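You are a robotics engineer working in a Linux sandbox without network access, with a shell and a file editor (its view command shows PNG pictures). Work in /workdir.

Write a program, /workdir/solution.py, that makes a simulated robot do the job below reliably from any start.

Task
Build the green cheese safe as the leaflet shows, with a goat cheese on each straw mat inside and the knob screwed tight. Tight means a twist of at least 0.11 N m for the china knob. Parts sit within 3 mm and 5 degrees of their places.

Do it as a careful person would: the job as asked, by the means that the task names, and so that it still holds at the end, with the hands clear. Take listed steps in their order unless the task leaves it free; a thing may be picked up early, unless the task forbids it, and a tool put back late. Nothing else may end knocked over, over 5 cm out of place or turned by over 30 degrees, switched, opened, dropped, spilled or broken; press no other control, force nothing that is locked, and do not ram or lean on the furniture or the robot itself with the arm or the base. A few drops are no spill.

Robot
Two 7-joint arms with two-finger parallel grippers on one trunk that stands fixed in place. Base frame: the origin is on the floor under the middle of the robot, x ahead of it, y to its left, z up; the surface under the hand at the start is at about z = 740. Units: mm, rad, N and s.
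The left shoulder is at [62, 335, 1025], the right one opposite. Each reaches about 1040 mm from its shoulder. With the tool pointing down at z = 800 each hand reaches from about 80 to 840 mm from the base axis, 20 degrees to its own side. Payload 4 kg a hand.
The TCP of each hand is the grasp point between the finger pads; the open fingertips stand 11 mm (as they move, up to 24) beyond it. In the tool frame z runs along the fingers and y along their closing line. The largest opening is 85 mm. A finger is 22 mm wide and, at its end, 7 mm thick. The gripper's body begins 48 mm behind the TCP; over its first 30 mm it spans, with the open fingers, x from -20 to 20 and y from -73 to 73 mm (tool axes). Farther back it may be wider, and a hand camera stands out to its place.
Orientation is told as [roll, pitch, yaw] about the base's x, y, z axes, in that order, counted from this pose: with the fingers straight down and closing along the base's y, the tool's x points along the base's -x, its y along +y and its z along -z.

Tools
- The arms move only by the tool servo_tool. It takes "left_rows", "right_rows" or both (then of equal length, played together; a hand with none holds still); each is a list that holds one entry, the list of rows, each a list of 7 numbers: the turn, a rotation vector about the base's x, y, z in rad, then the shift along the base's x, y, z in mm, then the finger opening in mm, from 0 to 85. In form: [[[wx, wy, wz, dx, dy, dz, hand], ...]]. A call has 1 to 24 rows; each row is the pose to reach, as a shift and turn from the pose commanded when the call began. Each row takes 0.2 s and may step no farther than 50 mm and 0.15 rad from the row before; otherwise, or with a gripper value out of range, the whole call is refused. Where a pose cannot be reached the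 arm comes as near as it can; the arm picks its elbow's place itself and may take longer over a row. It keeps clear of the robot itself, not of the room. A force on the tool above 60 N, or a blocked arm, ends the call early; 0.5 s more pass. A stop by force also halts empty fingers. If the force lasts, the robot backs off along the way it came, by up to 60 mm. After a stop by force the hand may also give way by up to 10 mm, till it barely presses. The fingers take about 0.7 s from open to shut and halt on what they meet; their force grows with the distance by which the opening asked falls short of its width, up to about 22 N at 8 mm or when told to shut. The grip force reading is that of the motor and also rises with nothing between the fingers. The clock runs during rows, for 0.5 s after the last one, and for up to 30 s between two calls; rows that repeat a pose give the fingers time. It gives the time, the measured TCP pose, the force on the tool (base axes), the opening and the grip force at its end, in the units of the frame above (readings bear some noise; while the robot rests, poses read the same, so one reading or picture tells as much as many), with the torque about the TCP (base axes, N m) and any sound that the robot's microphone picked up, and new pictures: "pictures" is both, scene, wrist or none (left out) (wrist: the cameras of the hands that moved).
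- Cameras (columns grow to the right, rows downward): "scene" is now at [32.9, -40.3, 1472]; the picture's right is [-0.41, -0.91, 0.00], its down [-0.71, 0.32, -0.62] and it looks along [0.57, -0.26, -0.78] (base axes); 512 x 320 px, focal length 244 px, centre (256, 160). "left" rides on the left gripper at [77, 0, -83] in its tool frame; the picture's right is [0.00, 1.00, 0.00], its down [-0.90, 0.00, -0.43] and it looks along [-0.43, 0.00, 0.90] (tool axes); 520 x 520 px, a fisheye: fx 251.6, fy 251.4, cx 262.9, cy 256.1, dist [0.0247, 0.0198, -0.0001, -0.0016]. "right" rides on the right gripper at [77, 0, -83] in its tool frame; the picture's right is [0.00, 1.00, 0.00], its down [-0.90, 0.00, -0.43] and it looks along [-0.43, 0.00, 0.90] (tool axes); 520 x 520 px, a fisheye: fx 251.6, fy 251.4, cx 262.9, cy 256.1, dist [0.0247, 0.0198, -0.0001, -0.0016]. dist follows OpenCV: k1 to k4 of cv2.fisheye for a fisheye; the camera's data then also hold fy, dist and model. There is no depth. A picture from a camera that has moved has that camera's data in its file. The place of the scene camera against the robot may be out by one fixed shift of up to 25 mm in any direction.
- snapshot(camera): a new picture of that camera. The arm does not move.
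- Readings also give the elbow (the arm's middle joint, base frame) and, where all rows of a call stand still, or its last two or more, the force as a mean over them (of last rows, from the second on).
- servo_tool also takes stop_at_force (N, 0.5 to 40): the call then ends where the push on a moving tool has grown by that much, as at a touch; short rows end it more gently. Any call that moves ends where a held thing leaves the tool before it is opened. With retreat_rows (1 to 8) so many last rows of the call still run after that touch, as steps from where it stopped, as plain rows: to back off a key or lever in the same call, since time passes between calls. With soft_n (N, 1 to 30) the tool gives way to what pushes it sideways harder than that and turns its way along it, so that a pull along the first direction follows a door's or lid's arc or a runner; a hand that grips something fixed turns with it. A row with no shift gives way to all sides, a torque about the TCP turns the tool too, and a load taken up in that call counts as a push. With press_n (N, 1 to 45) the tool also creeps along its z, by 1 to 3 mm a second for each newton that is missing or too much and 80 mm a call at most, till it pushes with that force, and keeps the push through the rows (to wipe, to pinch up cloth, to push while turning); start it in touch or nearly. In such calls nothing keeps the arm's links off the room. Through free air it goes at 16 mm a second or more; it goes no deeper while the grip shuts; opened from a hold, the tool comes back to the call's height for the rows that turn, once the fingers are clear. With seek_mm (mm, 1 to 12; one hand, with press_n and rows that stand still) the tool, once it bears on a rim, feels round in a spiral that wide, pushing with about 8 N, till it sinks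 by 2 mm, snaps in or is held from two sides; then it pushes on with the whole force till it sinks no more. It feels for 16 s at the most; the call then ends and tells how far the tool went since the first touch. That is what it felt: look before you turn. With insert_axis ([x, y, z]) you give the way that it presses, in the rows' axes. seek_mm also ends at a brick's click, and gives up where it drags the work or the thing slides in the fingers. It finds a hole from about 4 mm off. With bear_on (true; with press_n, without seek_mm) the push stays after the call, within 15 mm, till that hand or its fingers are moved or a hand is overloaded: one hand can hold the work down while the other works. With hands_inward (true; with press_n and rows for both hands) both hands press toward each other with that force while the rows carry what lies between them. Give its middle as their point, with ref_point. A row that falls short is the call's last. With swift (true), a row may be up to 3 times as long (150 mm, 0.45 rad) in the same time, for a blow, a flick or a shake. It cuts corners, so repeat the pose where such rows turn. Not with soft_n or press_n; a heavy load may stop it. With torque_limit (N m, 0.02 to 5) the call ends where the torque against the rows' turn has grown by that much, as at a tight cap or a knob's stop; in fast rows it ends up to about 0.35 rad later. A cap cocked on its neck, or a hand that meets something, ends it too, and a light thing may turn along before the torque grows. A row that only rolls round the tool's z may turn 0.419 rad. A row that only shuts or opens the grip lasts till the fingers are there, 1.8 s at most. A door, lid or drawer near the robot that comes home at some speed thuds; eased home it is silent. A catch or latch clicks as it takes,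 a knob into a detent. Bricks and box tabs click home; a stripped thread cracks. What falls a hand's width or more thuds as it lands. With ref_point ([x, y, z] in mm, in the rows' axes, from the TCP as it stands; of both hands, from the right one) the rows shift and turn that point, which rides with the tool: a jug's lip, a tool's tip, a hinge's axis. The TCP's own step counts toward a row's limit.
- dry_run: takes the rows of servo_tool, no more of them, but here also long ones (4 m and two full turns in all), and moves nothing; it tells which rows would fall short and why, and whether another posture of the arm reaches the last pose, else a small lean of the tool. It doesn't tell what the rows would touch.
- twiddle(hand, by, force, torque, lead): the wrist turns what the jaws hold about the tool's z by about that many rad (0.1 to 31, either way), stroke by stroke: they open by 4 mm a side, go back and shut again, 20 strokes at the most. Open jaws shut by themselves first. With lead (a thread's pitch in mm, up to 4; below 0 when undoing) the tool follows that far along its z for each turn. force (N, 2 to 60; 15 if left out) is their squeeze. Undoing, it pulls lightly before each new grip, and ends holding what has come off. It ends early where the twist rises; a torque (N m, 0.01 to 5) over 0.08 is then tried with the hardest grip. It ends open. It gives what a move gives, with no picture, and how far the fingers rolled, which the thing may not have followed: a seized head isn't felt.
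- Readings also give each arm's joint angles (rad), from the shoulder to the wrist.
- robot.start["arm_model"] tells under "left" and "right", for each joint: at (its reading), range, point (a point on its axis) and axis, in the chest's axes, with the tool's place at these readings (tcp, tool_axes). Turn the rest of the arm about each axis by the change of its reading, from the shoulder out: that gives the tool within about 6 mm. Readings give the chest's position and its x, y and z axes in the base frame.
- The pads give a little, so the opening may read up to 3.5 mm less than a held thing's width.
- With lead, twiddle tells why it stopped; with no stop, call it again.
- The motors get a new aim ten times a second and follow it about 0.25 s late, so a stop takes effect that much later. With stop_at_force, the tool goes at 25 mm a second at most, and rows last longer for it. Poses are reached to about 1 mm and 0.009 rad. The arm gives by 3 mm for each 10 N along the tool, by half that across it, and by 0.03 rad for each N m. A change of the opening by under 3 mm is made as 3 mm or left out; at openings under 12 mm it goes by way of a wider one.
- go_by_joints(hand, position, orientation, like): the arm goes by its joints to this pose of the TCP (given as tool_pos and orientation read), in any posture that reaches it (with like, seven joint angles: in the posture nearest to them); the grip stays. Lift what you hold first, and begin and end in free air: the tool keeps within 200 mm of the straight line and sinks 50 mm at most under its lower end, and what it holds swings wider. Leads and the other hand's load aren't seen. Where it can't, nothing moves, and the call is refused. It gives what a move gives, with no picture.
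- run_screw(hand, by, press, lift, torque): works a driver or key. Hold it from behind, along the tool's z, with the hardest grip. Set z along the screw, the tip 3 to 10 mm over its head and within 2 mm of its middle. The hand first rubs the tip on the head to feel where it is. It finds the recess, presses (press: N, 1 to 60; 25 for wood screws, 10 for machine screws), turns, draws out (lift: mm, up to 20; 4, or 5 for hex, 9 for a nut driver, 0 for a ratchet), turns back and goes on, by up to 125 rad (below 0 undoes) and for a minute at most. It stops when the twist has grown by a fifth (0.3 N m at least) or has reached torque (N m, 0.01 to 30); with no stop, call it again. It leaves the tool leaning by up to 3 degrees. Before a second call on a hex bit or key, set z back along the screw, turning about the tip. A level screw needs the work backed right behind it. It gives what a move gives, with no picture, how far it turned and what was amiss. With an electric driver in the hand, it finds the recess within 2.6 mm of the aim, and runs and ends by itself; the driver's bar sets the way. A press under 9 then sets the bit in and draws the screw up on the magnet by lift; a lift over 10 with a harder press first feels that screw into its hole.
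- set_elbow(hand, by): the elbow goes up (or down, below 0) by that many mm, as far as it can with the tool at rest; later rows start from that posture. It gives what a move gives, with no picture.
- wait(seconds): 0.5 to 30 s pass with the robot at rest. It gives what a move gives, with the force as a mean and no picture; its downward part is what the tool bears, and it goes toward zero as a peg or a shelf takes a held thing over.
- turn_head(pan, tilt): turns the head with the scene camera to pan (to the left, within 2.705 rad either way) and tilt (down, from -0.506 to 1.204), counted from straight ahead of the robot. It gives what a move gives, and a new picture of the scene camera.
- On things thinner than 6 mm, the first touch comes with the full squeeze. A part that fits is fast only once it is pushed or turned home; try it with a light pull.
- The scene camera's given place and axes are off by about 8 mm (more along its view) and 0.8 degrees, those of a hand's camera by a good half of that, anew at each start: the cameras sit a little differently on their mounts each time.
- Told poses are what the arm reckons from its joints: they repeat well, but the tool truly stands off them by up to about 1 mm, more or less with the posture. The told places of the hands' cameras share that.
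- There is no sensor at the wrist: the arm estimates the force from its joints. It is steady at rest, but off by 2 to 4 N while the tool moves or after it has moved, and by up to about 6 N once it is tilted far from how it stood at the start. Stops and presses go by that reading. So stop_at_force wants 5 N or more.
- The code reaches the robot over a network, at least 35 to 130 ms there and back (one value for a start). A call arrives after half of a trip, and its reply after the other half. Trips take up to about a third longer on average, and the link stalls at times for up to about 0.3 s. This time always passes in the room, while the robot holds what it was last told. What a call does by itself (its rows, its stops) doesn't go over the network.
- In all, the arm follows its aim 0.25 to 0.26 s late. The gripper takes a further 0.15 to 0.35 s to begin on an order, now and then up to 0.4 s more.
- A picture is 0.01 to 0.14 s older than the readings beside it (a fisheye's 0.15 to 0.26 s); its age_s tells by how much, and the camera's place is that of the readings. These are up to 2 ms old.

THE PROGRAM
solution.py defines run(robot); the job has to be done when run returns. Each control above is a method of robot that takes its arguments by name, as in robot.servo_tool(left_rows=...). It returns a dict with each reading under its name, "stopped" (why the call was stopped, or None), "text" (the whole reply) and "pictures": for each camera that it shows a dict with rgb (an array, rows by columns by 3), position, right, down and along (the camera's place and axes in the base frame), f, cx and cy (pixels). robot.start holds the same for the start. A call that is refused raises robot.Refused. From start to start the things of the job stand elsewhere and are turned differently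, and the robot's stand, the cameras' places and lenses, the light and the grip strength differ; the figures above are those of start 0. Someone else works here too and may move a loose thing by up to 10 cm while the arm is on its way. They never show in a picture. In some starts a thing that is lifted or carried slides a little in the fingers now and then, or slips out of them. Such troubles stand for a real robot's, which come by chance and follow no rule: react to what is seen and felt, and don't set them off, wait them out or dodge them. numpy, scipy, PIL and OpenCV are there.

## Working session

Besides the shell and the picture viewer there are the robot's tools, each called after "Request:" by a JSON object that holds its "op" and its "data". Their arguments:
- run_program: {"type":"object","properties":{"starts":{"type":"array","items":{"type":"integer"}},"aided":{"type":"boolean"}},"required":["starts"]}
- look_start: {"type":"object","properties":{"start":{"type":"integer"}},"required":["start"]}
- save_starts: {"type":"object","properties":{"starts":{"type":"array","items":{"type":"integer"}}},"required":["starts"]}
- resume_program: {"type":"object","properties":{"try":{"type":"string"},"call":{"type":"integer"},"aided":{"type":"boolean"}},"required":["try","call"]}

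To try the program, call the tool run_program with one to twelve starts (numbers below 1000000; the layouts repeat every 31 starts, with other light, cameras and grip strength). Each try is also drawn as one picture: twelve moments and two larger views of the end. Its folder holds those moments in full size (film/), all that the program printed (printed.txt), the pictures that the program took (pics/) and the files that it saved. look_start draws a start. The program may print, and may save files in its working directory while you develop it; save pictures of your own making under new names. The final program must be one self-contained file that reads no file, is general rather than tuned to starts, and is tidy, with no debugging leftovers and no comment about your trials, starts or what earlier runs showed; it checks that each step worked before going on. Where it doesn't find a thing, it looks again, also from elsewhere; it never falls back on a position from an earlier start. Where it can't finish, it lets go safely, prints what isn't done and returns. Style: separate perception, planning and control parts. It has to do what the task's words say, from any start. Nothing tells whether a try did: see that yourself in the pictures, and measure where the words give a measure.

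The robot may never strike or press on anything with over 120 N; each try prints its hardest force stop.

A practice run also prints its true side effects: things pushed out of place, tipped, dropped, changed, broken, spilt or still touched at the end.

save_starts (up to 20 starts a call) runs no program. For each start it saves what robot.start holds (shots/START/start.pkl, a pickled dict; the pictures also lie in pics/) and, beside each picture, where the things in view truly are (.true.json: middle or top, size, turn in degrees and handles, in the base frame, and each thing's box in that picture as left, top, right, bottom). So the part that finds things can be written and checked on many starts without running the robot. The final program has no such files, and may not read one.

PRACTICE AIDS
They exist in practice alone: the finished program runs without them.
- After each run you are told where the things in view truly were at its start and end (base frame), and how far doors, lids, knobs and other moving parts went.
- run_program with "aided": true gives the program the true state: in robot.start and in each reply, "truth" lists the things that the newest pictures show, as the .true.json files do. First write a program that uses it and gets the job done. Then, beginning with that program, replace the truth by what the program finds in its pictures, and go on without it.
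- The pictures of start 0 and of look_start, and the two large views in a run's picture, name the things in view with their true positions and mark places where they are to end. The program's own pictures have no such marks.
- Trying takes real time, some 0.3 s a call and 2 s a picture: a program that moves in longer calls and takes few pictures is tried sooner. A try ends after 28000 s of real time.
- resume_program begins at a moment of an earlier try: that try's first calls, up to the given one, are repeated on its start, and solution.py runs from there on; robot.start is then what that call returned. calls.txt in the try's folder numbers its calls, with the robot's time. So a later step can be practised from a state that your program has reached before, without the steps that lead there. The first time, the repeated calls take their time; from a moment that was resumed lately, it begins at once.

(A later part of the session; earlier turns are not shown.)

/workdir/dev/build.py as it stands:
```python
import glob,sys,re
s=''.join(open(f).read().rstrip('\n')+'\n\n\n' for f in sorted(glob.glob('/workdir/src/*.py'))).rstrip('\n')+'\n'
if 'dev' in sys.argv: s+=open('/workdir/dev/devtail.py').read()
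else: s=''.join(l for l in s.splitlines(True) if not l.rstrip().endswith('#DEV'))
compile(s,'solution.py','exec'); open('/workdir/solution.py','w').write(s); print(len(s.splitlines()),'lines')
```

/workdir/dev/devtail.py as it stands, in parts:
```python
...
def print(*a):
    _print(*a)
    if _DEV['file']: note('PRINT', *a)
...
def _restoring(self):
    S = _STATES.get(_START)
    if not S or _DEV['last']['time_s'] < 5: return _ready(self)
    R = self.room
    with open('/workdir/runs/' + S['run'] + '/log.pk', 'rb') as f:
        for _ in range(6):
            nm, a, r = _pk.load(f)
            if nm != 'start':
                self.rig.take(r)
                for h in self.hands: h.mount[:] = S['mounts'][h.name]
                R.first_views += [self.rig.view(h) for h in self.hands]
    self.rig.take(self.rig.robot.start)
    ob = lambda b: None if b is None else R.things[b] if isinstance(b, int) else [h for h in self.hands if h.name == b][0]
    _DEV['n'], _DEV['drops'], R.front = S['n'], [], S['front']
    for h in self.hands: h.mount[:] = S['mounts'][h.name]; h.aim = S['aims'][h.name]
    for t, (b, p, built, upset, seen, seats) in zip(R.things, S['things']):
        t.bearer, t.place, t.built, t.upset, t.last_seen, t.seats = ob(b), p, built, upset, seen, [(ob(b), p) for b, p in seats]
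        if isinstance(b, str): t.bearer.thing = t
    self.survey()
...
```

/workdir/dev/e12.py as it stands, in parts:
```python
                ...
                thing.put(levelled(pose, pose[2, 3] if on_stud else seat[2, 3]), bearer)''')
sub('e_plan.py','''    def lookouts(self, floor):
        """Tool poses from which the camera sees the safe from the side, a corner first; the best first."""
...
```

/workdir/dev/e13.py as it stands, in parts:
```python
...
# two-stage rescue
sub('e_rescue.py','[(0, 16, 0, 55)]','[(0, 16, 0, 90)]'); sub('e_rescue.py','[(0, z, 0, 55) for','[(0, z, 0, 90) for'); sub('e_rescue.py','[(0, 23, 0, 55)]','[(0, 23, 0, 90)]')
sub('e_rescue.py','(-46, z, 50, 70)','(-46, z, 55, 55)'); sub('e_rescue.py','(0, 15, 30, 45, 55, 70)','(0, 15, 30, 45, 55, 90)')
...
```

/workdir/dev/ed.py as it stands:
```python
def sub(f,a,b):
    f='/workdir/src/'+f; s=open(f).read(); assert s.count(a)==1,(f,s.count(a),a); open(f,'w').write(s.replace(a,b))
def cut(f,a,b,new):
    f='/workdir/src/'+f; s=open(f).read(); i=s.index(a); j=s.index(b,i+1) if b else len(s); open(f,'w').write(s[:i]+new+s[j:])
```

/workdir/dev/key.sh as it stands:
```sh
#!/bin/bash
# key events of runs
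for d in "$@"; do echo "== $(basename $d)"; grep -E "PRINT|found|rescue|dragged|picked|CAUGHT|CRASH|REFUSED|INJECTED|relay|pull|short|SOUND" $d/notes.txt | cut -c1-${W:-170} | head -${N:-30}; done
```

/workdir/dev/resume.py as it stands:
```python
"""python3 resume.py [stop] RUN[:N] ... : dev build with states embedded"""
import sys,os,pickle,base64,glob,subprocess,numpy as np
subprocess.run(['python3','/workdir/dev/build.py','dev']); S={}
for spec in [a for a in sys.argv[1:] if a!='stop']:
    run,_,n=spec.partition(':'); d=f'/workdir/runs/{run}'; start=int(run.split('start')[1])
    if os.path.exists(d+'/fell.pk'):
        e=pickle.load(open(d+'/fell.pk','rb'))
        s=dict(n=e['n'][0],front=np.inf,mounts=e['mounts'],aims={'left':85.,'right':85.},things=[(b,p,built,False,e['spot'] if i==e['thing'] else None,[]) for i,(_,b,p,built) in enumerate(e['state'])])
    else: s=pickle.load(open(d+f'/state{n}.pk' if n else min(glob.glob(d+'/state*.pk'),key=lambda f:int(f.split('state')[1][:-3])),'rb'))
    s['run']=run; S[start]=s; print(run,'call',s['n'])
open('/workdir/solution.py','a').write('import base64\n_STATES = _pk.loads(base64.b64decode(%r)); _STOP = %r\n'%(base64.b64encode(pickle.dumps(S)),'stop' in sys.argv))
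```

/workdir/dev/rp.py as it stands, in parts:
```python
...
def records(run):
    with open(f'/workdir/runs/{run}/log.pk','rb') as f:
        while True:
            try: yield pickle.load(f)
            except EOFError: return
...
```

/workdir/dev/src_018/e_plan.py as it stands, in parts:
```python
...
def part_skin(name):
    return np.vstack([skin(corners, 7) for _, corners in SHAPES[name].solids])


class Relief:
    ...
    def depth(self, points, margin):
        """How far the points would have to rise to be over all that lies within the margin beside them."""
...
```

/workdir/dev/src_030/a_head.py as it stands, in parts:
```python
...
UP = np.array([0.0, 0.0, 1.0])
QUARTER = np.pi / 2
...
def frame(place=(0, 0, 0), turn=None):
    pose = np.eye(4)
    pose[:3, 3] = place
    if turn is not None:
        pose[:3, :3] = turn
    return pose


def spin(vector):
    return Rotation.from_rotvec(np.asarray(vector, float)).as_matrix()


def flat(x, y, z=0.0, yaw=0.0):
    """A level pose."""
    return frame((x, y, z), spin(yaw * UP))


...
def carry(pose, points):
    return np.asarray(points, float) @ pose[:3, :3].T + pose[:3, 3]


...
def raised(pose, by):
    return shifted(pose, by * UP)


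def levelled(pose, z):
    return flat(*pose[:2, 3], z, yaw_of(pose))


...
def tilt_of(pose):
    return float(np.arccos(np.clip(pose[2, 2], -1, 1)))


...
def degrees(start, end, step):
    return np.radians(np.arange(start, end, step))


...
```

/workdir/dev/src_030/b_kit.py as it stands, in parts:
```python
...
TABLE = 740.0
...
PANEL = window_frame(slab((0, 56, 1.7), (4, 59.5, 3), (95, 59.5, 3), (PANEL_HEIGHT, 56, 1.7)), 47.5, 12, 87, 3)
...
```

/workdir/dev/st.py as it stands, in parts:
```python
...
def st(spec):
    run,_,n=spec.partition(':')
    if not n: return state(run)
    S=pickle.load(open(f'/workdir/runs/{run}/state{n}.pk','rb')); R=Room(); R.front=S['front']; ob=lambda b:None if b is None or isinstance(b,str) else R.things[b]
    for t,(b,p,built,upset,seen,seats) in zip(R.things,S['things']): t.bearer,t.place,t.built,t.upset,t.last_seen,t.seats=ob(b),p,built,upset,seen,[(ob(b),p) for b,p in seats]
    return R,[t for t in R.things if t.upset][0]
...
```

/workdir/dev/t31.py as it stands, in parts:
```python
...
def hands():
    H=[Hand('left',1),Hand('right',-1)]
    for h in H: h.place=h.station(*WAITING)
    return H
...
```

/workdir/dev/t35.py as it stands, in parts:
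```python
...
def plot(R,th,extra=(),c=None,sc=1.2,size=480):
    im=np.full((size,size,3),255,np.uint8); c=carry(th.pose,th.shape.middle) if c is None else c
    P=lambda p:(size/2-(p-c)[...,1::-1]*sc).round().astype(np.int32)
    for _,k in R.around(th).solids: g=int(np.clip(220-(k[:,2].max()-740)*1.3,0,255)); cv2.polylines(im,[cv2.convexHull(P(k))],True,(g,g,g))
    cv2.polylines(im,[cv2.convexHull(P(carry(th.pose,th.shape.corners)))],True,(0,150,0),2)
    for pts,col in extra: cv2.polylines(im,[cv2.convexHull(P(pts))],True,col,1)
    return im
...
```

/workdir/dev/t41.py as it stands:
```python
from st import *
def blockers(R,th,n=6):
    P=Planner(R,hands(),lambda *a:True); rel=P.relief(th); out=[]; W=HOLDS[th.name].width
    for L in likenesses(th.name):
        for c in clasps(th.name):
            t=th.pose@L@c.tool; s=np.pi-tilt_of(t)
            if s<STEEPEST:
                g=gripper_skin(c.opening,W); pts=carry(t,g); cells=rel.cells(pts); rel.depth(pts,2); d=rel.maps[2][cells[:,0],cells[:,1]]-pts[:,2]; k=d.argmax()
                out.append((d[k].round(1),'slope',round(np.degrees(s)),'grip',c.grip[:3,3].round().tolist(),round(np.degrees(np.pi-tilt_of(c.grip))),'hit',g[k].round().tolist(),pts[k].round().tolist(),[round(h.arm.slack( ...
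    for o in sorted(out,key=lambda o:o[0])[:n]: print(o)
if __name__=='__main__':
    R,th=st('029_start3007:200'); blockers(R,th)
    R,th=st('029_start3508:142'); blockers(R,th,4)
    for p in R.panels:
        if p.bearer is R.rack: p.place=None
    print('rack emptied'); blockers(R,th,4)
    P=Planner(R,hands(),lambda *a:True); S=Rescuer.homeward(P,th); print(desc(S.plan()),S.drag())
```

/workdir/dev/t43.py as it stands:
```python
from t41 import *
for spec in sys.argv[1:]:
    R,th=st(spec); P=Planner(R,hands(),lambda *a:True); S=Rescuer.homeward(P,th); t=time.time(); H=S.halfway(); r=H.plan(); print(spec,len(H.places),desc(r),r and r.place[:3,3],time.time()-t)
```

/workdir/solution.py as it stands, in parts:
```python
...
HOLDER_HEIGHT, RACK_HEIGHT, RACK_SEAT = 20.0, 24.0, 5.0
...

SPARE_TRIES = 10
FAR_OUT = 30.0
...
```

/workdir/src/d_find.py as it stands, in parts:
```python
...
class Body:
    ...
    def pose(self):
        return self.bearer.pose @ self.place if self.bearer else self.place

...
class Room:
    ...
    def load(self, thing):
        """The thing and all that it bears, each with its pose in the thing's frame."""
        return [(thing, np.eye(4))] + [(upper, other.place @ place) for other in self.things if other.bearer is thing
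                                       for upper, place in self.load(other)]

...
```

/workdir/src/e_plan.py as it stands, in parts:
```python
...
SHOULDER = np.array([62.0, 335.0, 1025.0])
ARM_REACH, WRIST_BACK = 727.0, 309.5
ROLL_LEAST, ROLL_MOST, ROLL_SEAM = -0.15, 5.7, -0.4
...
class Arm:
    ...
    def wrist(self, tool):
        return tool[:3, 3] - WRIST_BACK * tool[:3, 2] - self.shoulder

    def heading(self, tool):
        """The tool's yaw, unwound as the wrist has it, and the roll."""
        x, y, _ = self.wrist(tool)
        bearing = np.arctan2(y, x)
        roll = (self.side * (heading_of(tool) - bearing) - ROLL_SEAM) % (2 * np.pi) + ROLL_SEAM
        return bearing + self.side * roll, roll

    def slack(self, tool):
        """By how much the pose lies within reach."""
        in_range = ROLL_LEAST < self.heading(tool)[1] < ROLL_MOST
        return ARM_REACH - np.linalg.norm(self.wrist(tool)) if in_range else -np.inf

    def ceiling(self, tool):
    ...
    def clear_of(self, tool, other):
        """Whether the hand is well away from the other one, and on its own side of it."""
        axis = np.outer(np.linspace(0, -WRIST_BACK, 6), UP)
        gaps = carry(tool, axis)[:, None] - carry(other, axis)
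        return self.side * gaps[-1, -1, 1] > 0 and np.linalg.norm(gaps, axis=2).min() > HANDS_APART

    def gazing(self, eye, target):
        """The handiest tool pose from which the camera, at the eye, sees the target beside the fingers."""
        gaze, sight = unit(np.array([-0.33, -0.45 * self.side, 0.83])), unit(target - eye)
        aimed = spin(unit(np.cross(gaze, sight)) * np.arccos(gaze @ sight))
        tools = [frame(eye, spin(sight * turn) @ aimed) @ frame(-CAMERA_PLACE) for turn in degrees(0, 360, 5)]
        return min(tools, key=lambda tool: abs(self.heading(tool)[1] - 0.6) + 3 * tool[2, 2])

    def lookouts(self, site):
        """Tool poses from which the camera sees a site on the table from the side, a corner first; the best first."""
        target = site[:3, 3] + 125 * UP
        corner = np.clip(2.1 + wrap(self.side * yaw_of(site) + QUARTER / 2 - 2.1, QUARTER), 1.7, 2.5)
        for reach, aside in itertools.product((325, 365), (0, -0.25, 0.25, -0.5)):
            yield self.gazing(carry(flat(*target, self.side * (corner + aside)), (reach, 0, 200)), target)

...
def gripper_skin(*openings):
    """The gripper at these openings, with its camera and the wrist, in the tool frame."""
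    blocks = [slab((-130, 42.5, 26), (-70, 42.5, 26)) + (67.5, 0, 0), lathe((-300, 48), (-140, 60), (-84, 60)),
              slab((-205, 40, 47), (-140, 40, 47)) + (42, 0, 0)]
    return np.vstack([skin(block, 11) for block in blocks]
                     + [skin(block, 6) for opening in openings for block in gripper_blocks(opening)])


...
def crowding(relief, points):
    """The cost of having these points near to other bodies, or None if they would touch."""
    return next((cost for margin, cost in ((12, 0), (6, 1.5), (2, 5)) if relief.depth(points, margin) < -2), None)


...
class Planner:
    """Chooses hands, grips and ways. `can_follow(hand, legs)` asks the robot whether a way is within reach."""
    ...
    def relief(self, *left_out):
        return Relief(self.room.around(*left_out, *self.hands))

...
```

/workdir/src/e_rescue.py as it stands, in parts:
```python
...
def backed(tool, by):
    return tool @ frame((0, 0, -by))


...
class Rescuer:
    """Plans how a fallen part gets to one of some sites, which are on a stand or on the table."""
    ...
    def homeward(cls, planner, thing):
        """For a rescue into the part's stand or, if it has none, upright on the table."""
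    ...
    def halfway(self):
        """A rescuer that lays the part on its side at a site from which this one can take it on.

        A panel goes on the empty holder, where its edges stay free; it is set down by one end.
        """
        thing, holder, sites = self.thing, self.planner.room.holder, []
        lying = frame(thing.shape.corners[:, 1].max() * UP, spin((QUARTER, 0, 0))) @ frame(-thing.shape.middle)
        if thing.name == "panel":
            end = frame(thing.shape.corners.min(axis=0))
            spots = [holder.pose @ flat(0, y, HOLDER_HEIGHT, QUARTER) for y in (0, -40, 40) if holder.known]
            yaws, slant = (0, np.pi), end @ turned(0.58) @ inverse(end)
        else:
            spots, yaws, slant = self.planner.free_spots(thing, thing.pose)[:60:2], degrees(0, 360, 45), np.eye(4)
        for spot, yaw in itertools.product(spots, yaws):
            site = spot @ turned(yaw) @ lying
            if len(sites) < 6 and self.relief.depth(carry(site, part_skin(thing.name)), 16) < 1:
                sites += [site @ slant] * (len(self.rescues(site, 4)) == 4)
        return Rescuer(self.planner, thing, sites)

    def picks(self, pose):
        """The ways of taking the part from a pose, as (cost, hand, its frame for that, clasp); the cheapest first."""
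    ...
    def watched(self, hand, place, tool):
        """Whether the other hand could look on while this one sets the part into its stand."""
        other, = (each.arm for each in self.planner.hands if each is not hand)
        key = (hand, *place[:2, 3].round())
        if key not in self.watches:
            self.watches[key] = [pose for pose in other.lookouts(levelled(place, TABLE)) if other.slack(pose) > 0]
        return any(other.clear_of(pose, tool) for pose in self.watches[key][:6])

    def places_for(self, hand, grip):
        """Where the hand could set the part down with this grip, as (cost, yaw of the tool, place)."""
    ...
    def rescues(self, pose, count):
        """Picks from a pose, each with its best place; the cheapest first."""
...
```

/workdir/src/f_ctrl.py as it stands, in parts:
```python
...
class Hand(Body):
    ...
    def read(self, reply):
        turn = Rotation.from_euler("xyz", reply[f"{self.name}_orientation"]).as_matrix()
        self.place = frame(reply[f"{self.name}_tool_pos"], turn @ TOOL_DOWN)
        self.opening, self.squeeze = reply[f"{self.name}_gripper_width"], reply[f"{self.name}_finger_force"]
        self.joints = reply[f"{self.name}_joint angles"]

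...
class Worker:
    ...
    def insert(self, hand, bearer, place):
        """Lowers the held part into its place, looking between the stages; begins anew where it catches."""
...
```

Request:
{"op": "resume_program", "data": {"try": "runs/029_start3007", "call": 93, "aided": true}}

```text
start 3007: the program crashed; ended at 212 s after 0 calls; force stops 0; side effects: none; picture: runs/031_start3007/film.png
truly, at the start (base frame, mm): cheese safe floor middle [566.0, -163.0, 754.0], turned -82.0 degrees; grooved post middle [629.0, -356.0, 810.0], turned -93.0 degrees; gauze panel middle [461.0, -346.0, 794.0], turned 1.0 degrees; grooved post middle [626.0, -414.0, 810.0], turned -93.0 degrees; gauze panel middle [461.0, -387.0, 794.0], turned 1.0 degrees; grooved post middle [623.0, -472.0, 810.0], turned -3.0 degrees; gauze panel middle [462.0, -429.0, 794.0], turned 1.0 degrees; grooved post middle [620.0, -530.0, 810.0], turned -3.0 degrees; gauze panel middle [463.0, -471.0, 794.0], turned 1.0 degrees; goat cheese middle [608.0, -4.0, 756.0], turned -23.0 degrees; goat cheese middle [638.0, 198.0, 756.0], turned 38.0 degrees; cheese safe roof middle [470.0, 65.0, 768.0], turned -90.0 degrees; china knob middle [470.0, 227.0, 757.0], turned -16.0 degrees; post holder middle [624.0, -443.0, 750.0], turned -93.0 degrees; panel holder middle [462.0, -408.0, 752.0], turned -89.0 degrees; cheese safe leaflet middle [784.0, -150.0, 873.0], turned -90.0 degrees
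truly, at the end (base frame, mm): cheese safe floor middle [566.0, -163.0, 754.0], turned -82.0 degrees; grooved post middle [490.0, -105.0, 818.0], turned -82.0 degrees; gauze panel middle [665.0, -291.0, 785.0], turned -123.0 degrees; grooved post middle [624.0, -85.0, 818.0], turned -172.0 degrees; gauze panel middle [461.0, -388.0, 794.0], turned 1.0 degrees; grooved post middle [509.0, -239.0, 818.0], turned 8.0 degrees; gauze panel middle [462.0, -430.0, 794.0], turned 1.0 degrees; grooved post middle [643.0, -218.0, 819.0], turned 98.0 degrees; gauze panel middle [463.0, -472.0, 794.0], turned 1.0 degrees; goat cheese middle [593.0, -182.0, 784.0], turned -15.0 degrees; goat cheese middle [543.0, -144.0, 784.0], turned 31.0 degrees; cheese safe roof middle [470.0, 65.0, 768.0], turned -90.0 degrees; china knob middle [470.0, 227.0, 757.0], turned -16.0 degrees; cheese safe leaflet middle [784.0, -150.0, 873.0], turned -90.0 degrees; post holder middle [624.0, -443.0, 750.0], turned -93.0 degrees; panel holder middle [462.0, -409.0, 752.0], turned -89.0 degrees
time 0.0 calls 0 cpu 1
Traceback (most recent call last):
  File "solution.py", line 2412, in run
    try: _run2(robot)
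         ~~~~~^^^^^^^
  File "solution.py", line 2373, in run
    try: _run(_Recorder(robot))
         ~~~~^^^^^^^^^^^^^^^^^^
  File "solution.py", line 2302, in run
    job.build()
    ~~~~~~~~~^^
  File "solution.py", line 2193, in build
    if any(self.attempt(self.worker.get_ready) for _ in range(3)):
       ~~~^^^^^^^^^^^^^^^^^^^^^^^^^^^^^^^^^^^^^^^^^^^^^^^^^^^^^^^
  File "solution.py", line 2193, in <genexpr>
    if any(self.attempt(self.worker.get_ready) for _ in range(3)):
           ~~~~~~~~~~~~^^^^^^^^^^^^^^^^^^^^^^^
  File "solution.py", line 2186, in attempt
    action(*arguments)
    ~~~~~~^^^^^^^^^^^^
  File "solution.py", line 2396, in _restoring
    R.first_views += [self.rig.view(h) for h in self.hands]
                      ~~~~~~~~~~~~~^^^
  File "solution.py", line 1691, in view
    return View(self.reply["pictures"][hand.name], blocks, hand.mount)
                ~~~~~~~~~~~~~~~~~~~~~~^^^^^^^^^^^
KeyError: 'left'
```

Request:
{"op": "resume_program", "data": {"try": "runs/029_start3508", "call": 126, "aided": true}}

```text
start 3508: the program ran to its end; ended at 993 s after 306 calls; force stops 0; side effects: none; picture: runs/032_start3508/film.png
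truly, at the start (base frame, mm): cheese safe floor middle [588.0, 47.0, 754.0], turned -92.0 degrees; grooved post middle [671.0, -95.0, 810.0], turned -95.0 degrees; gauze panel middle [498.0, -138.0, 794.0], turned 13.0 degrees; grooved post middle [666.0, -153.0, 810.0], turned -95.0 degrees; gauze panel middle [507.0, -179.0, 794.0], turned 13.0 degrees; grooved post middle [661.0, -211.0, 810.0], turned -5.0 degrees; gauze panel middle [517.0, -220.0, 794.0], turned 13.0 degrees; grooved post middle [656.0, -269.0, 810.0], turned -5.0 degrees; gauze panel middle [527.0, -261.0, 794.0], turned 13.0 degrees; goat cheese middle [653.0, 317.0, 756.0], turned 109.0 degrees; goat cheese middle [834.0, 282.0, 756.0], turned 29.0 degrees; cheese safe roof middle [506.0, 285.0, 768.0], turned -83.0 degrees; china knob middle [674.0, 218.0, 757.0], turned 124.0 degrees; panel holder middle [512.0, -199.0, 752.0], turned -77.0 degrees; post holder middle [663.0, -182.0, 750.0], turned -95.0 degrees; cheese safe leaflet middle [828.0, -5.0, 873.0], turned -93.0 degrees
truly, at the end (base frame, mm): cheese safe floor middle [510.0, 46.0, 754.0], turned -95.0 degrees; grooved post middle [448.0, 120.0, 818.0], turned -95.0 degrees; gauze panel middle [516.0, 114.0, 818.0], turned -5.0 degrees; grooved post middle [584.0, 108.0, 818.0], turned 175.0 degrees; gauze panel middle [508.0, -51.0, 773.0], turned 90.0 degrees; grooved post middle [571.0, -28.0, 818.0], turned 86.0 degrees; gauze panel middle [517.0, -218.0, 794.0], turned 13.0 degrees; grooved post middle [436.0, -16.0, 818.0], turned -4.0 degrees; gauze panel middle [527.0, -259.0, 794.0], turned 13.0 degrees; goat cheese middle [531.0, 22.0, 784.0], turned 104.0 degrees; goat cheese middle [492.0, 69.0, 784.0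], turned 23.0 degrees; cheese safe roof middle [506.0, 285.0, 768.0], turned -83.0 degrees; china knob middle [674.0, 218.0, 757.0], turned 124.0 degrees; hive roof middle [498.0, -585.0, 768.0], turned -90.0 degrees; panel holder middle [512.0, -197.0, 752.0], turned -77.0 degrees; crown board middle [660.0, -585.0, 750.0], turned -90.0 degrees
Hitch: no hand gets at the fallen panel
Hitch: no hand gets at the fallen panel
Hitch: no hand gets at the fallen panel
Hitch: no hand gets at the fallen panel
Hitch: no hand gets at the fallen panel
Hitch: no hand gets at the fallen panel
Hitch: no hand gets at the fallen panel
Hitch: no hand gets at the fallen panel
Hitch: no hand gets at the fallen panel
Hitch: no hand gets at the fallen panel
Hitch: no hand gets at the fallen panel
Hitch: no hand gets at the fallen panel
Hitch: no hand gets at the fallen panel
Hitch: no hand gets at the fallen panel
Not done: slide the panels between the posts; set the roof on the posts; screw the knob tight.
time 992.2 calls 432 cpu 281
```

Request:
{"op": "resume_program", "data": {"try": "runs/029_start3407", "call": 65, "aided": true}}

```text
start 3407: the program ran to its end; ended at 298 s after 49 calls; force stops 0; side effects: none; picture: runs/033_start3407/film.png
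truly, at the start (base frame, mm): cheese safe floor middle [604.0, 3.0, 754.0], turned 0.0 degrees; grooved post middle [732.0, -141.0, 810.0], turned -100.0 degrees; gauze panel middle [577.0, -199.0, 794.0], turned 3.0 degrees; grooved post middle [722.0, -198.0, 810.0], turned -100.0 degrees; gauze panel middle [579.0, -240.0, 794.0], turned 3.0 degrees; grooved post middle [712.0, -255.0, 810.0], turned -10.0 degrees; gauze panel middle [581.0, -282.0, 794.0], turned 3.0 degrees; grooved post middle [702.0, -312.0, 810.0], turned -10.0 degrees; gauze panel middle [583.0, -324.0, 794.0], turned 3.0 degrees; goat cheese middle [801.0, 259.0, 756.0], turned -152.0 degrees; goat cheese middle [710.0, 146.0, 756.0], turned 28.0 degrees; cheese safe roof middle [558.0, 220.0, 768.0], turned -177.0 degrees; china knob middle [763.0, 336.0, 757.0], turned 49.0 degrees; panel holder middle [580.0, -261.0, 752.0], turned -87.0 degrees; post holder middle [717.0, -226.0, 750.0], turned -100.0 degrees; cheese safe leaflet middle [884.0, 0.0, 873.0], turned -90.0 degrees
truly, at the end (base frame, mm): cheese safe floor middle [550.0, -1.0, 754.0], turned -3.0 degrees; grooved post middle [742.0, -140.0, 810.0], turned -97.0 degrees; gauze panel middle [577.0, -199.0, 794.0], turned 3.0 degrees; grooved post middle [720.0, -313.0, 810.0], turned 83.0 degrees; gauze panel middle [579.0, -240.0, 794.0], turned 3.0 degrees; grooved post middle [727.0, -256.0, 810.0], turned -11.0 degrees; gauze panel middle [581.0, -282.0, 794.0], turned 3.0 degrees; grooved post middle [478.0, -65.0, 818.0], turned -1.0 degrees; gauze panel middle [583.0, -324.0, 794.0], turned 3.0 degrees; goat cheese middle [529.0, -21.0, 784.0], turned 144.0 degrees; goat cheese middle [574.0, 18.0, 784.0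], turned 24.0 degrees; cheese safe roof middle [558.0, 220.0, 768.0], turned -177.0 degrees; china knob middle [763.0, 336.0, 757.0], turned 49.0 degrees; panel holder middle [580.0, -261.0, 752.0], turned -87.0 degrees; post holder middle [731.0, -227.0, 750.0], turned -97.0 degrees; cheese safe leaflet middle [884.0, 0.0, 873.0], turned -90.0 degrees
RECOVERED <post 721,-313,810 err 0.6,-0.4,0.0 y-0 t0>
time 297.7 calls 114 cpu 40
```

Request:
{"op": "resume_program", "data": {"try": "runs/029_start3710", "call": 138, "aided": true}}

```text
start 3710: the program ran to its end; ended at 404 s after 45 calls; force stops 0; side effects: none; picture: runs/034_start3710/film.png
truly, at the start (base frame, mm): cheese safe floor middle [534.0, -1.0, 754.0], turned 93.0 degrees; grooved post middle [621.0, -155.0, 810.0], turned -83.0 degrees; gauze panel middle [467.0, -168.0, 794.0], turned -13.0 degrees; grooved post middle [628.0, -213.0, 810.0], turned -83.0 degrees; gauze panel middle [457.0, -209.0, 794.0], turned -13.0 degrees; grooved post middle [634.0, -271.0, 810.0], turned 7.0 degrees; gauze panel middle [448.0, -250.0, 794.0], turned -13.0 degrees; grooved post middle [641.0, -328.0, 810.0], turned 7.0 degrees; gauze panel middle [438.0, -291.0, 794.0], turned -13.0 degrees; goat cheese middle [392.0, 46.0, 756.0], turned 29.0 degrees; goat cheese middle [624.0, 293.0, 756.0], turned -119.0 degrees; cheese safe roof middle [444.0, 254.0, 768.0], turned 87.0 degrees; china knob middle [588.0, 369.0, 757.0], turned 6.0 degrees; panel holder middle [453.0, -229.0, 752.0], turned -103.0 degrees; post holder middle [631.0, -242.0, 750.0], turned -83.0 degrees; cheese safe leaflet middle [789.0, -23.0, 873.0], turned -90.0 degrees
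truly, at the end (base frame, mm): cheese safe floor middle [534.0, -1.0, 754.0], turned 92.0 degrees; grooved post middle [463.0, 64.0, 818.0], turned -87.0 degrees; gauze panel middle [602.0, 2.0, 817.0], turned -88.0 degrees; grooved post middle [599.0, 70.0, 818.0], turned -178.0 degrees; gauze panel middle [532.0, 67.0, 817.0], turned 3.0 degrees; grooved post middle [469.0, -72.0, 818.0], turned 2.0 degrees; gauze panel middle [537.0, -70.0, 817.0], turned 2.0 degrees; grooved post middle [605.0, -66.0, 818.0], turned 93.0 degrees; gauze panel middle [468.0, -167.0, 794.0], turned -13.0 degrees; goat cheese middle [510.0, 20.0, 784.0], turned 32.0 degrees; goat cheese middle [557.0, -20.0, 784.0], turned -116.0 degrees; cheese safe roof middle [444.0, 254.0, 768.0], turned 87.0 degrees; china knob middle [588.0, 369.0, 757.0], turned 6.0 degrees; panel holder middle [453.0, -228.0, 752.0], turned -103.0 degrees; post holder middle [631.0, -242.0, 750.0], turned -83.0 degrees; cheese safe leaflet middle [789.0, -23.0, 873.0], turned -90.0 degrees
RECOVERED <panel 467,-167,794 err -0.6,-0.4,0.5 y-0 t0>
time 403.7 calls 183 cpu 23
```

```bash
cd /workdir; N=16 W=170 bash dev/key.sh runs/03[1-9]*
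```

```text
== 031_start3007
0 0s CRASH Traceback (most recent call last):
== 032_start3508
143 309s found True None 89.9 <panel 509,-49,772 err 0.5,2.0,-0.8 y0 t90>
145 322s dry right 12 right hand would fall short: row 4, 5 (row 4: joint 4 at its end (1 is at the shoulder); short by 111.0 mm and 0.0 rad; another posture of the arm r
146 322s dry right 16 right hand would fall short: row 8, 9 (row 8: joint 4 at its end (1 is at the shoulder); short by 112.0 mm and 0.0 rad; another posture of the arm r
147 322s dry right 12 right hand would fall short: row 4, 5 (row 4: joint 4 at its end (1 is at the shoulder); short by 111.0 mm and 0.0 rad; another posture of the arm r
148 322s dry right 16 right hand would fall short: row 8, 9 (row 8: joint 4 at its end (1 is at the shoulder); short by 112.0 mm and 0.0 rad; another posture of the arm r
149 322s dry right 12 right hand would fall short: row 3, 4, 5 (row 3: joint 4 at its end (1 is at the shoulder); short by 19.0 mm and 0.07 rad; another posture of the ar
149 322s PRINT Hitch: no hand gets at the fallen panel
165 362s found True None 89.8 <panel 509,-49,772 err 0.6,1.8,-1.1 y0 t90>
167 374s dry right 12 right hand would fall short: row 4, 5 (row 4: joint 4 at its end (1 is at the shoulder); short by 110.0 mm and 0.0 rad; another posture of the arm r
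168 374s dry right 16 right hand would fall short: row 8, 9 (row 8: joint 4 at its end (1 is at the shoulder); short by 111.0 mm and 0.0 rad; another posture of the arm r
169 374s dry right 12 right hand would fall short: row 4, 5 (row 4: joint 4 at its end (1 is at the shoulder); short by 110.0 mm and 0.0 rad; another posture of the arm r
170 374s dry right 16 right hand would fall short: row 8, 9 (row 8: joint 4 at its end (1 is at the shoulder); short by 111.0 mm and 0.0 rad; another posture of the arm r
171 374s dry right 12 right hand would fall short: row 3, 4 (row 3: joint 4 at its end (1 is at the shoulder); short by 19.0 mm and 0.07 rad; another posture of the arm r
171 374s PRINT Hitch: no hand gets at the fallen panel
187 414s found True None 89.9 <panel 508,-49,772 err 0.4,2.0,-1.1 y0 t90>
189 426s dry right 13 right hand would fall short: row 5, 6 (row 5: joint 4 at its end (1 is at the shoulder); short by 110.0 mm and 0.0 rad; another posture of the arm r
== 033_start3407
92 241s found True None 23.8 <post 717,-222,812 err -0.1,-0.7,0.3 y-179 t24>
93 241s rescue right 10.4 slope 25.8 lean 45.0 skew 13.0 [14.6 0.000 64.6] 41.0
97 258s picked 26.1 44.3 [0.023 0.018 53.4]
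114 298s PRINT RECOVERED <post 721,-313,810 err 0.6,-0.4,0.0 y-0 t0>
== 034_start3710
156 340s found True None 63.2 <panel 437,-131,763 err 0.7,1.6,-0.2 y-0 t64>
158 352s rescue right 5.35 slope 33.2 lean 0.000 skew 30.0 [0.000 0.000 113.7] 19.0
162 364s picked 6.10 32.5 [0.22 -0.52 86.0]
171 382s CAUGHT panel 1
183 404s PRINT RECOVERED <panel 467,-167,794 err -0.6,-0.4,0.5 y-0 t0>
```

```bash
cd /workdir/dev; cat > t44.py <<'E'
from t41 import *
from rp import records
r=next(records('029_start3508'))[2]; M=r['arm_model']['right']; J=M['joints'] if 'joints' in M else M
print([ (k) for k in M] if isinstance(M,dict) else type(M))
for j in M['joints']: print(j)
R,th=st('029_start3508:142'); P=Planner(R,hands(),lambda *a:True); S=Rescuer.homeward(P,th)
for c,h,there,cl in S.picks(th.pose)[::2][:22]:
    t=there@cl.tool; print(h.name,round(c,1),'slope',round(np.degrees(np.pi-tilt_of(t))),'lean',round(np.degrees(np.pi-tilt_of(cl.grip))),cl.grip[:3,3].round(),t[:3,3].round(),'wrist',h.arm.wrist(t).round(),[round(np.linalg.norm(h.arm.wrist(x))) for x in (t,backed(t,45),raised(t,cl.lift))],len(S.places_for(h,cl.grip)))
E
python3 t44.py; python3 - <<'E'
import sys; sys.path.insert(0,'/workdir/dev')
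from rp import records
for i,(n,a,r) in enumerate(records('029_start3007')):
    if i>8: break
    print(i,n,list(r.get('pictures',{})))
E
```

```text
['at', 'range', 'point', 'axis', 'slides', 'tcp', 'tool_axes']
0 start ['scene', 'right', 'left']
1 servo_tool []
2 go_by_joints []
3 servo_tool ['right', 'left']
4 servo_tool ['right', 'left']
5 servo_tool ['right', 'left']
6 servo_tool ['right', 'left']
7 servo_tool ['right', 'left']
8 servo_tool []Traceback (most recent call last):
  File "/workdir/dev/t44.py", line 5, in <module>
    for j in M['joints']: print(j)
             ~^^^^^^^^^^
KeyError: 'joints'
```

```bash
cd /workdir/dev; python3 - <<'E'
s=open('t44.py').read().replace("for j in M['joints']: print(j)","print(np.array(M['range']).T); print(np.array(M['at'])); print(np.array(M['point']))\nP0=np.array(M['point']); ax=np.array(M['axis'])\nfor q in (M['range'][3][1],M['range'][3][1]-.1,2.0,0): print(q,np.linalg.norm(P0[3]+spin(ax[3]*(q-M['at'][3]))@(P0[5]-P0[3])-P0[1]))")
open('t44.py','w').write(s)
s=open('devtail.py').read()
s=s.replace("""        for _ in range(6):
            nm, a, r = _pk.load(f)
            if nm != 'start':""","""        while len(R.first_views) < 10:
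            nm, a, r = _pk.load(f)
            if nm != 'start' and len(r.get('pictures', {})) == 2:""")
open('devtail.py','w').write(s)
E
python3 t44.py
```

```text
['at', 'range', 'point', 'axis', 'slides', 'tcp', 'tool_axes']
[[-3.05 -2.2  -3.05  0.03 -3.05 -2.04 -3.05]
 [ 3.05  2.2   3.05  2.53  3.05  2.04  3.05]]
[ 0.07  0.59 -0.61  1.31  0.33  1.34  2.48]
[[  60.  -330.  -128.4]
 [  60.4 -335.4    0. ]
 [ 177.7 -334.   174.7]
 [ 291.3 -321.3  351.5]
 [ 447.5 -190.7  306.3]
 [ 528.5 -126.7  282.3]
 [ 528.4 -126.6  114.8]]
2.53073 240.56388491752836
2.43073 271.8797939571879
2.0 404.6165928992128
0 735.273032860741
left 10.7 slope 48 lean 15 [ 15.  -0. 113.] [452. -71. 775.] wrist [ 167. -459.  -42.] [490, 486, 493] 0
right 17.6 slope 17 lean 90 [-67.   0.  70.] [488.  -3. 814.] wrist [425. 425.  84.] [607, 623, 631] 0
left 17.7 slope 17 lean 90 [-67.   0.  70.] [488.  -3. 814.] wrist [ 425. -245.   84.] [498, 500, 527] 0
right 18.1 slope 17 lean 90 [-67.   0.  29.] [488.  -3. 813.] wrist [425. 425.  84.] [607, 624, 631] 0
left 18.2 slope 17 lean 90 [-67.   0.  29.] [488.  -3. 813.] wrist [ 425. -245.   84.] [497, 500, 527] 0
left 18.5 slope 17 lean 90 [-67.   0.  70.] [488.  -3. 813.] wrist [ 425. -245.   84.] [497, 500, 527] 0
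right 18.7 slope 17 lean 90 [-74.   0.  29.] [488.   1. 818.] wrist [425. 429.  88.] [610, 627, 635] 0
left 19.0 slope 17 lean 90 [-67.   0.  29.] [488.  -3. 813.] wrist [ 425. -245.   84.] [497, 500, 527] 0
right 19.1 slope 17 lean 90 [-67.   0.  29.] [488.  -3. 813.] wrist [425. 425.  84.] [607, 624, 631] 0
right 19.4 slope 7 lean 90 [-67.   0.  70.] [488.  -7. 814.] wrist [425. 368.  96.] [570, 583, 603] 0
left 19.5 slope 17 lean 90 [-74.   0.  29.] [488.   1. 818.] wrist [ 425. -241.   88.] [496, 499, 526] 0
right 19.9 slope 7 lean 90 [-67.   0.  29.] [488.  -7. 814.] wrist [425. 369.  96.] [570, 583, 604] 0
right 19.9 slope 7 lean 90 [-74.   0.  70.] [488.  -4. 818.] wrist [425. 371. 100.] [573, 586, 607] 0
left 20.1 slope 29 lean 90 [-67.   0.  70.] [488.   2. 812.] wrist [ 425. -181.   56.] [465, 464, 484] 0
left 20.2 slope 7 lean 90 [-67.   0.  70.] [488.  -7. 814.] wrist [ 425. -301.   96.] [530, 536, 565] 0
right 20.4 slope 7 lean 90 [-74.   0.  29.] [488.  -3. 818.] wrist [425. 372. 100.] [573, 586, 607] 0
left 20.6 slope 29 lean 90 [-67.   0.  29.] [488.   2. 812.] wrist [ 425. -181.   56.] [465, 463, 484] 0
left 20.7 slope 7 lean 90 [-67.   0.  29.] [488.  -7. 814.] wrist [ 425. -301.   96.] [530, 536, 565] 0
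left 20.8 slope 7 lean 90 [-74.   0.  70.] [488.  -3. 818.] wrist [ 425. -298.  100.] [528, 535, 565] 0
right 20.8 slope 7 lean 90 [-74.   0.  70.] [488.  -3. 818.] wrist [425. 372. 100.] [573, 586, 607] 0
left 21.3 slope 7 lean 90 [-74.   0.  29.] [488.  -2. 818.] wrist [ 425. -297.  100.] [528, 535, 564] 0
right 21.3 slope 7 lean 90 [-74.   0.  29.] [488.  -2. 818.] wrist [425. 373. 100.] [574, 587, 608] 0
```

```bash
cd /workdir; cat > /tmp/e5.py <<'E'
import sys; sys.path.insert(0,'/workdir/dev')
from ed import *
sub('e_plan.py','ARM_REACH, WRIST_BACK = 727.0, 309.5','ARM_REACH, ARM_FOLDED, WRIST_BACK = 727.0, 260.0, 309.5')
sub('e_plan.py','''        in_range = ROLL_LEAST < self.heading(tool)[1] < ROLL_MOST
        return ARM_REACH - np.linalg.norm(self.wrist(tool)) if in_range else -np.inf
''','''        span, in_range = np.linalg.norm(self.wrist(tool)), ROLL_LEAST < self.heading(tool)[1] < ROLL_MOST
        return min(ARM_REACH - span, span - ARM_FOLDED) if in_range else -np.inf
''')
E
python3 /tmp/e5.py; cd dev; cat > t45.py <<'E'
from t41 import *
R,th=st('029_start3508:142'); P=Planner(R,hands(),lambda *a:True); S=Rescuer.homeward(P,th)
c,h,there,cl=S.picks(th.pose)[0]
for place in S.places:
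    tool=place@cl.grip; over=raised(tool,128); body=gripper_skin(20,6)
    print(place[:3,3].round(),round(h.arm.slack(over),1),round(h.arm.heading(tool)[1],2),crowding(S.relief,carry(tool,body)),S.watched(h,place,over))
lying=frame(3*UP,spin((QUARTER,0,0)))@frame(-PANEL.middle)
for y in (0,-40,40,-80,80):
    print(y,[(round(S.relief.depth(carry(s,part_skin('panel')),16)),len(S.picks(s)),len(S.rescues(s,4))) for s in [R.holder.pose@flat(0,y,20,a)@lying for a in degrees(0,180,45)]])
cv2.imwrite('/workdir/v/a.png',plot(R,th,sc=1.0,size=600))
E
python3 t45.py
```

```text
[ 497. -135.  745.] 3.9 0.98 0 False
[ 497. -135.  745.] 62.9 4.29 0 False
[ 507. -176.  745.] -29.0 1.01 0 False
[ 507. -176.  745.] 27.2 4.32 0 False
0 [(20, 16, 4), (58, 0, 0), (3, 0, 0), (54, 1, 0)]
-40 [(81, 26, 4), (83, 16, 4), (4, 4, 2), (84, 1, 0)]
40 [(25, 10, 4), (64, 0, 0), (0, 0, 0), (61, 0, 0)]
-80 [(83, 167, 4), (84, 75, 4), (4, 63, 4), (84, 121, 4)]
80 [(31, 18, 0), (64, 10, 1), (1, 11, 1), (67, 30, 4)]
```

```bash
cd /workdir/dev; cat >> t45.py <<'E'
o=P.hands[1].arm
for place in S.places[:2]:
    over=raised(place@cl.grip,128); print(over[:3,3].round(),carry(over,(0,0,-309.5)).round())
    for p in o.lookouts(levelled(place,TABLE)): print('  ',p[:3,3].round(),carry(p,(0,0,-309.5)).round(),round(np.linalg.norm(o.wrist(p))),round(o.heading(p)[1],2),o.clear_of(p,over))
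E
python3 t45.py | tail -18; grep -E "dry right" ../runs/029_start3508/notes.txt | head -5
```

```text
[ 483. -138.  986.] [ 561. -120. 1285.]
   [ 407. -386.  989.] [ 393. -535. 1259.] 452 -0.35 True
   [ 461. -404.  978.] [ 517. -574. 1230.] 553 -0.35 True
   [ 351. -356.  992.] [ 294. -488. 1266.] 368 -0.19 True
   [ 520. -408.  972.] [ 638. -571. 1207.] 649 -0.38 True
   [ 379. -417.  983.] [ 380. -602. 1231.] 464 -0.36 True
   [ 445. -439.  977.] [ 510. -631. 1211.] 568 -0.38 True
   [ 323. -381.  993.] [ 260. -529. 1258.] 362 -0.35 True
   [ 513. -445.  972.] [ 642. -626. 1186.] 669 -0.38 True
[ 512. -131.  986.] [ 434. -150. 1285.]
   [ 407. -386.  989.] [ 393. -535. 1259.] 452 -0.35 True
   [ 461. -404.  978.] [ 517. -574. 1230.] 553 -0.35 True
   [ 351. -356.  992.] [ 294. -488. 1266.] 368 -0.19 True
   [ 520. -408.  972.] [ 638. -571. 1207.] 649 -0.38 True
   [ 379. -417.  983.] [ 380. -602. 1231.] 464 -0.36 True
   [ 445. -439.  977.] [ 510. -631. 1211.] 568 -0.38 True
   [ 323. -381.  993.] [ 260. -529. 1258.] 362 -0.35 True
   [ 513. -445.  972.] [ 642. -626. 1186.] 669 -0.38 True
31 78s dry right 10 ok
61 138s dry right 10 ok
76 165s dry right 12 ok
90 192s dry right 11 ok
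110 234s dry right 4 ok
```

```bash
cd /workdir; cat > /tmp/e6.py <<'E'
import sys; sys.path.insert(0,'/workdir/dev')
from ed import *
sub('e_plan.py','''        return min(tools, key=lambda tool: abs(self.heading(tool)[1] - 0.6) + 3 * tool[2, 2])
''','''        return min(tools, key=lambda tool: (self.heading(tool)[1] < ROLL_LEAST,
                                            abs(self.heading(tool)[1] - 0.6) + 3 * tool[2, 2]))
''')
sub('e_rescue.py','''            spots = [holder.pose @ flat(0, y, HOLDER_HEIGHT, QUARTER) for y in (0, -40, 40) if holder.known]
''','''            spots = [holder.pose @ flat(0, y, HOLDER_HEIGHT, QUARTER) for y in (0, -40, 40, -75, 75) if holder.known]
''')
sub('e_rescue.py','''part_skin(thing.name)), 16) < 1:''','''part_skin(thing.name)), 10) < 1:''')
E
python3 /tmp/e6.py; cd dev; python3 t45.py | tail -9 | head -4;  python3 st.py 029_start3508:142 029_start3007:200;  python3 t43.py 029_start3007:200 029_start3508:142; cd ..; python3 dev/resume.py stop 029_start3007:93 029_start3508:126 029_start3209:122 029_start3808:107 029_start3909:125; sed -i 's/^SPARE_TRIES = 10/SPARE_TRIES = 2/' solution.py
```

```text
[ 512. -131.  986.] [ 434. -150. 1285.]
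   [ 386. -385.  972.] [ 412. -586. 1206.] 467 -0.1 True
   [ 442. -405.  967.] [ 530. -609. 1182.] 565 -0.13 True
   [ 347. -356.  988.] [ 298. -500. 1257.] 370 -0.15 True
029_start3508:142 panel tilt 90 picks 43 left cost 11.7 slope 48 lean 15 skew 42 op 25 1.2s 
029_start3007:200 panel tilt 89 picks 20 None 0.2s drag None 0s 
029_start3007:200 12 right cost 21.2 slope 10 lean 90 skew 52 op 33 [ 571.66 -491.44  795.12] 3.482365846633911
029_start3508:142 0 None None 1.7014153003692627
2414 lines
029_start3007 call 93
029_start3508 call 126
029_start3209 call 122
029_start3808 call 107
029_start3909 call 125
```

Request:
{"op": "resume_program", "data": {"try": "runs/029_start3007", "call": 93, "aided": true}}

```text
start 3007: the program ran to its end; ended at 411 s after 69 calls; force stops 0; side effects: none; picture: runs/035_start3007/film.png
truly, at the start (base frame, mm): cheese safe floor middle [566.0, -163.0, 754.0], turned -82.0 degrees; grooved post middle [629.0, -356.0, 810.0], turned -93.0 degrees; gauze panel middle [461.0, -346.0, 794.0], turned 1.0 degrees; grooved post middle [626.0, -414.0, 810.0], turned -93.0 degrees; gauze panel middle [461.0, -387.0, 794.0], turned 1.0 degrees; grooved post middle [623.0, -472.0, 810.0], turned -3.0 degrees; gauze panel middle [462.0, -429.0, 794.0], turned 1.0 degrees; grooved post middle [620.0, -530.0, 810.0], turned -3.0 degrees; gauze panel middle [463.0, -471.0, 794.0], turned 1.0 degrees; goat cheese middle [608.0, -4.0, 756.0], turned -23.0 degrees; goat cheese middle [638.0, 198.0, 756.0], turned 38.0 degrees; cheese safe roof middle [470.0, 65.0, 768.0], turned -90.0 degrees; china knob middle [470.0, 227.0, 757.0], turned -16.0 degrees; post holder middle [624.0, -443.0, 750.0], turned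 -93.0 degrees; panel holder middle [462.0, -408.0, 752.0], turned -89.0 degrees; cheese safe leaflet middle [784.0, -150.0, 873.0], turned -90.0 degrees
truly, at the end (base frame, mm): 
RECOVERED <panel 461,-345,794 err 0.2,-0.3,0.5 y1 t180>
time 410.9 calls 162 cpu 55
```

Request:
{"op": "resume_program", "data": {"try": "runs/029_start3508", "call": 126, "aided": true}}

```text
start 3508: the program ran to its end; ended at 365 s after 36 calls; force stops 0; side effects: none; picture: runs/036_start3508/film.png
truly, at the start (base frame, mm): cheese safe floor middle [588.0, 47.0, 754.0], turned -92.0 degrees; grooved post middle [671.0, -95.0, 810.0], turned -95.0 degrees; gauze panel middle [498.0, -138.0, 794.0], turned 13.0 degrees; grooved post middle [666.0, -153.0, 810.0], turned -95.0 degrees; gauze panel middle [507.0, -179.0, 794.0], turned 13.0 degrees; grooved post middle [661.0, -211.0, 810.0], turned -5.0 degrees; gauze panel middle [517.0, -220.0, 794.0], turned 13.0 degrees; grooved post middle [656.0, -269.0, 810.0], turned -5.0 degrees; gauze panel middle [527.0, -261.0, 794.0], turned 13.0 degrees; goat cheese middle [653.0, 317.0, 756.0], turned 109.0 degrees; goat cheese middle [834.0, 282.0, 756.0], turned 29.0 degrees; cheese safe roof middle [506.0, 285.0, 768.0], turned -83.0 degrees; china knob middle [674.0, 218.0, 757.0], turned 124.0 degrees; panel holder middle [512.0, -199.0, 752.0], turned -77.0 degrees; post holder middle [663.0, -182.0, 750.0], turned -95.0 degrees; cheese safe leaflet middle [828.0, -5.0, 873.0], turned -93.0 degrees
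truly, at the end (base frame, mm): cheese safe floor middle [510.0, 46.0, 754.0], turned -95.0 degrees; grooved post middle [448.0, 120.0, 818.0], turned -95.0 degrees; gauze panel middle [516.0, 114.0, 818.0], turned -5.0 degrees; grooved post middle [584.0, 108.0, 818.0], turned 175.0 degrees; gauze panel middle [499.0, -134.0, 795.0], turned 13.0 degrees; grooved post middle [572.0, -28.0, 818.0], turned 86.0 degrees; gauze panel middle [517.0, -217.0, 794.0], turned 13.0 degrees; grooved post middle [436.0, -16.0, 818.0], turned -4.0 degrees; gauze panel middle [527.0, -258.0, 794.0], turned 13.0 degrees; goat cheese middle [531.0, 23.0, 784.0], turned 103.0 degrees; goat cheese middle [492.0, 69.0, 784.0], turned 23.0 degrees; cheese safe roof middle [506.0, 285.0, 768.0], turned -83.0 degrees; china knob middle [674.0, 218.0, 757.0], turned 124.0 degrees; panel holder middle [512.0, -197.0, 752.0], turned -77.0 degrees; post holder middle [663.0, -182.0, 750.0], turned -95.0 degrees; cheese safe leaflet middle [828.0, -5.0, 873.0], turned -93.0 degrees
RECOVERED <panel 498,-134,794 err -0.8,-0.3,-0.5 y0 t178>
time 364.5 calls 162 cpu 26
```

```bash
cd /workdir; N=16 W=170 bash dev/key.sh runs/03[5-9]*
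```

```text
== 035_start3007
110 262s found True None 89.6 <panel 666,-291,785 err 0.6,0.1,0.0 y0 t90>
111 262s rescue right 21.2 slope 8.56 lean 90.0 skew 52.0 [-66.7 0.000 52.0] 33.0
116 290s picked 6.00 39.7 [0.87 -0.32 123.6]
138 345s found True None 89.8 <panel 623,-488,763 err -0.1,-0.5,0.1 y-0 t90>
139 345s dry right 16 right hand would fall short: row 4, 5 (row 4: joint 6 at its end (1 is at the shoulder); short by 1.0 mm and 0.052 rad; another posture of the arm r
140 345s dry right 15 right hand would fall short: row 5 (row 5: joint 6 at its end (1 is at the shoulder); short by 24.0 mm and 0.716 rad; another posture of the arm rea
141 345s rescue right 14.0 slope 47.7 lean 15.0 skew 42.0 [51.2 -0.000 112.8] 25.0
146 373s picked 6.50 39.1 [-1.57 0.55 105.0]
162 411s PRINT RECOVERED <panel 461,-345,794 err 0.2,-0.3,0.5 y1 t180>
== 036_start3508
143 310s found True None 89.9 <panel 508,-49,772 err 0.4,1.9,-1.0 y0 t90>
144 310s rescue left 11.6 slope 47.7 lean 15.0 skew 42.0 [-14.8 0.000 112.8] 25.0
148 333s picked 6.40 28.8 [-0.21 2.96 105.4]
162 364s PRINT RECOVERED <panel 498,-134,794 err -0.8,-0.3,-0.5 y0 t178>
```

```bash
cd /workdir; cp -r src dev/src_036; python3 dev/build.py; awk 'length>120{print FILENAME": "FNR": "$0}' solution.py; python3 dev/build.py dev
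```

```text
2278 lines
solution.py: 702:             a, b = (eyes @ runs[:, face].T > np.sum(runs[:, MIDDLE] * runs[:, face], axis=1) for face in (FACE_A, FACE_B))
solution.py: 727:                 turns[better], places[better], scores[better] = new_turns[better], new_places[better], new_scores[better]
solution.py: 1026:         fits = [Fit(views, shape, pose, ANYHOW, known, (4, 3, 2, 2), frame(carry(pose, shape.middle))) for pose in poses]
solution.py: 1544:                 found.append(Rescue(cost + more, hand, there, clasp, stand, inverse(stand.pose) @ place if stand else place))
2414 lines
```

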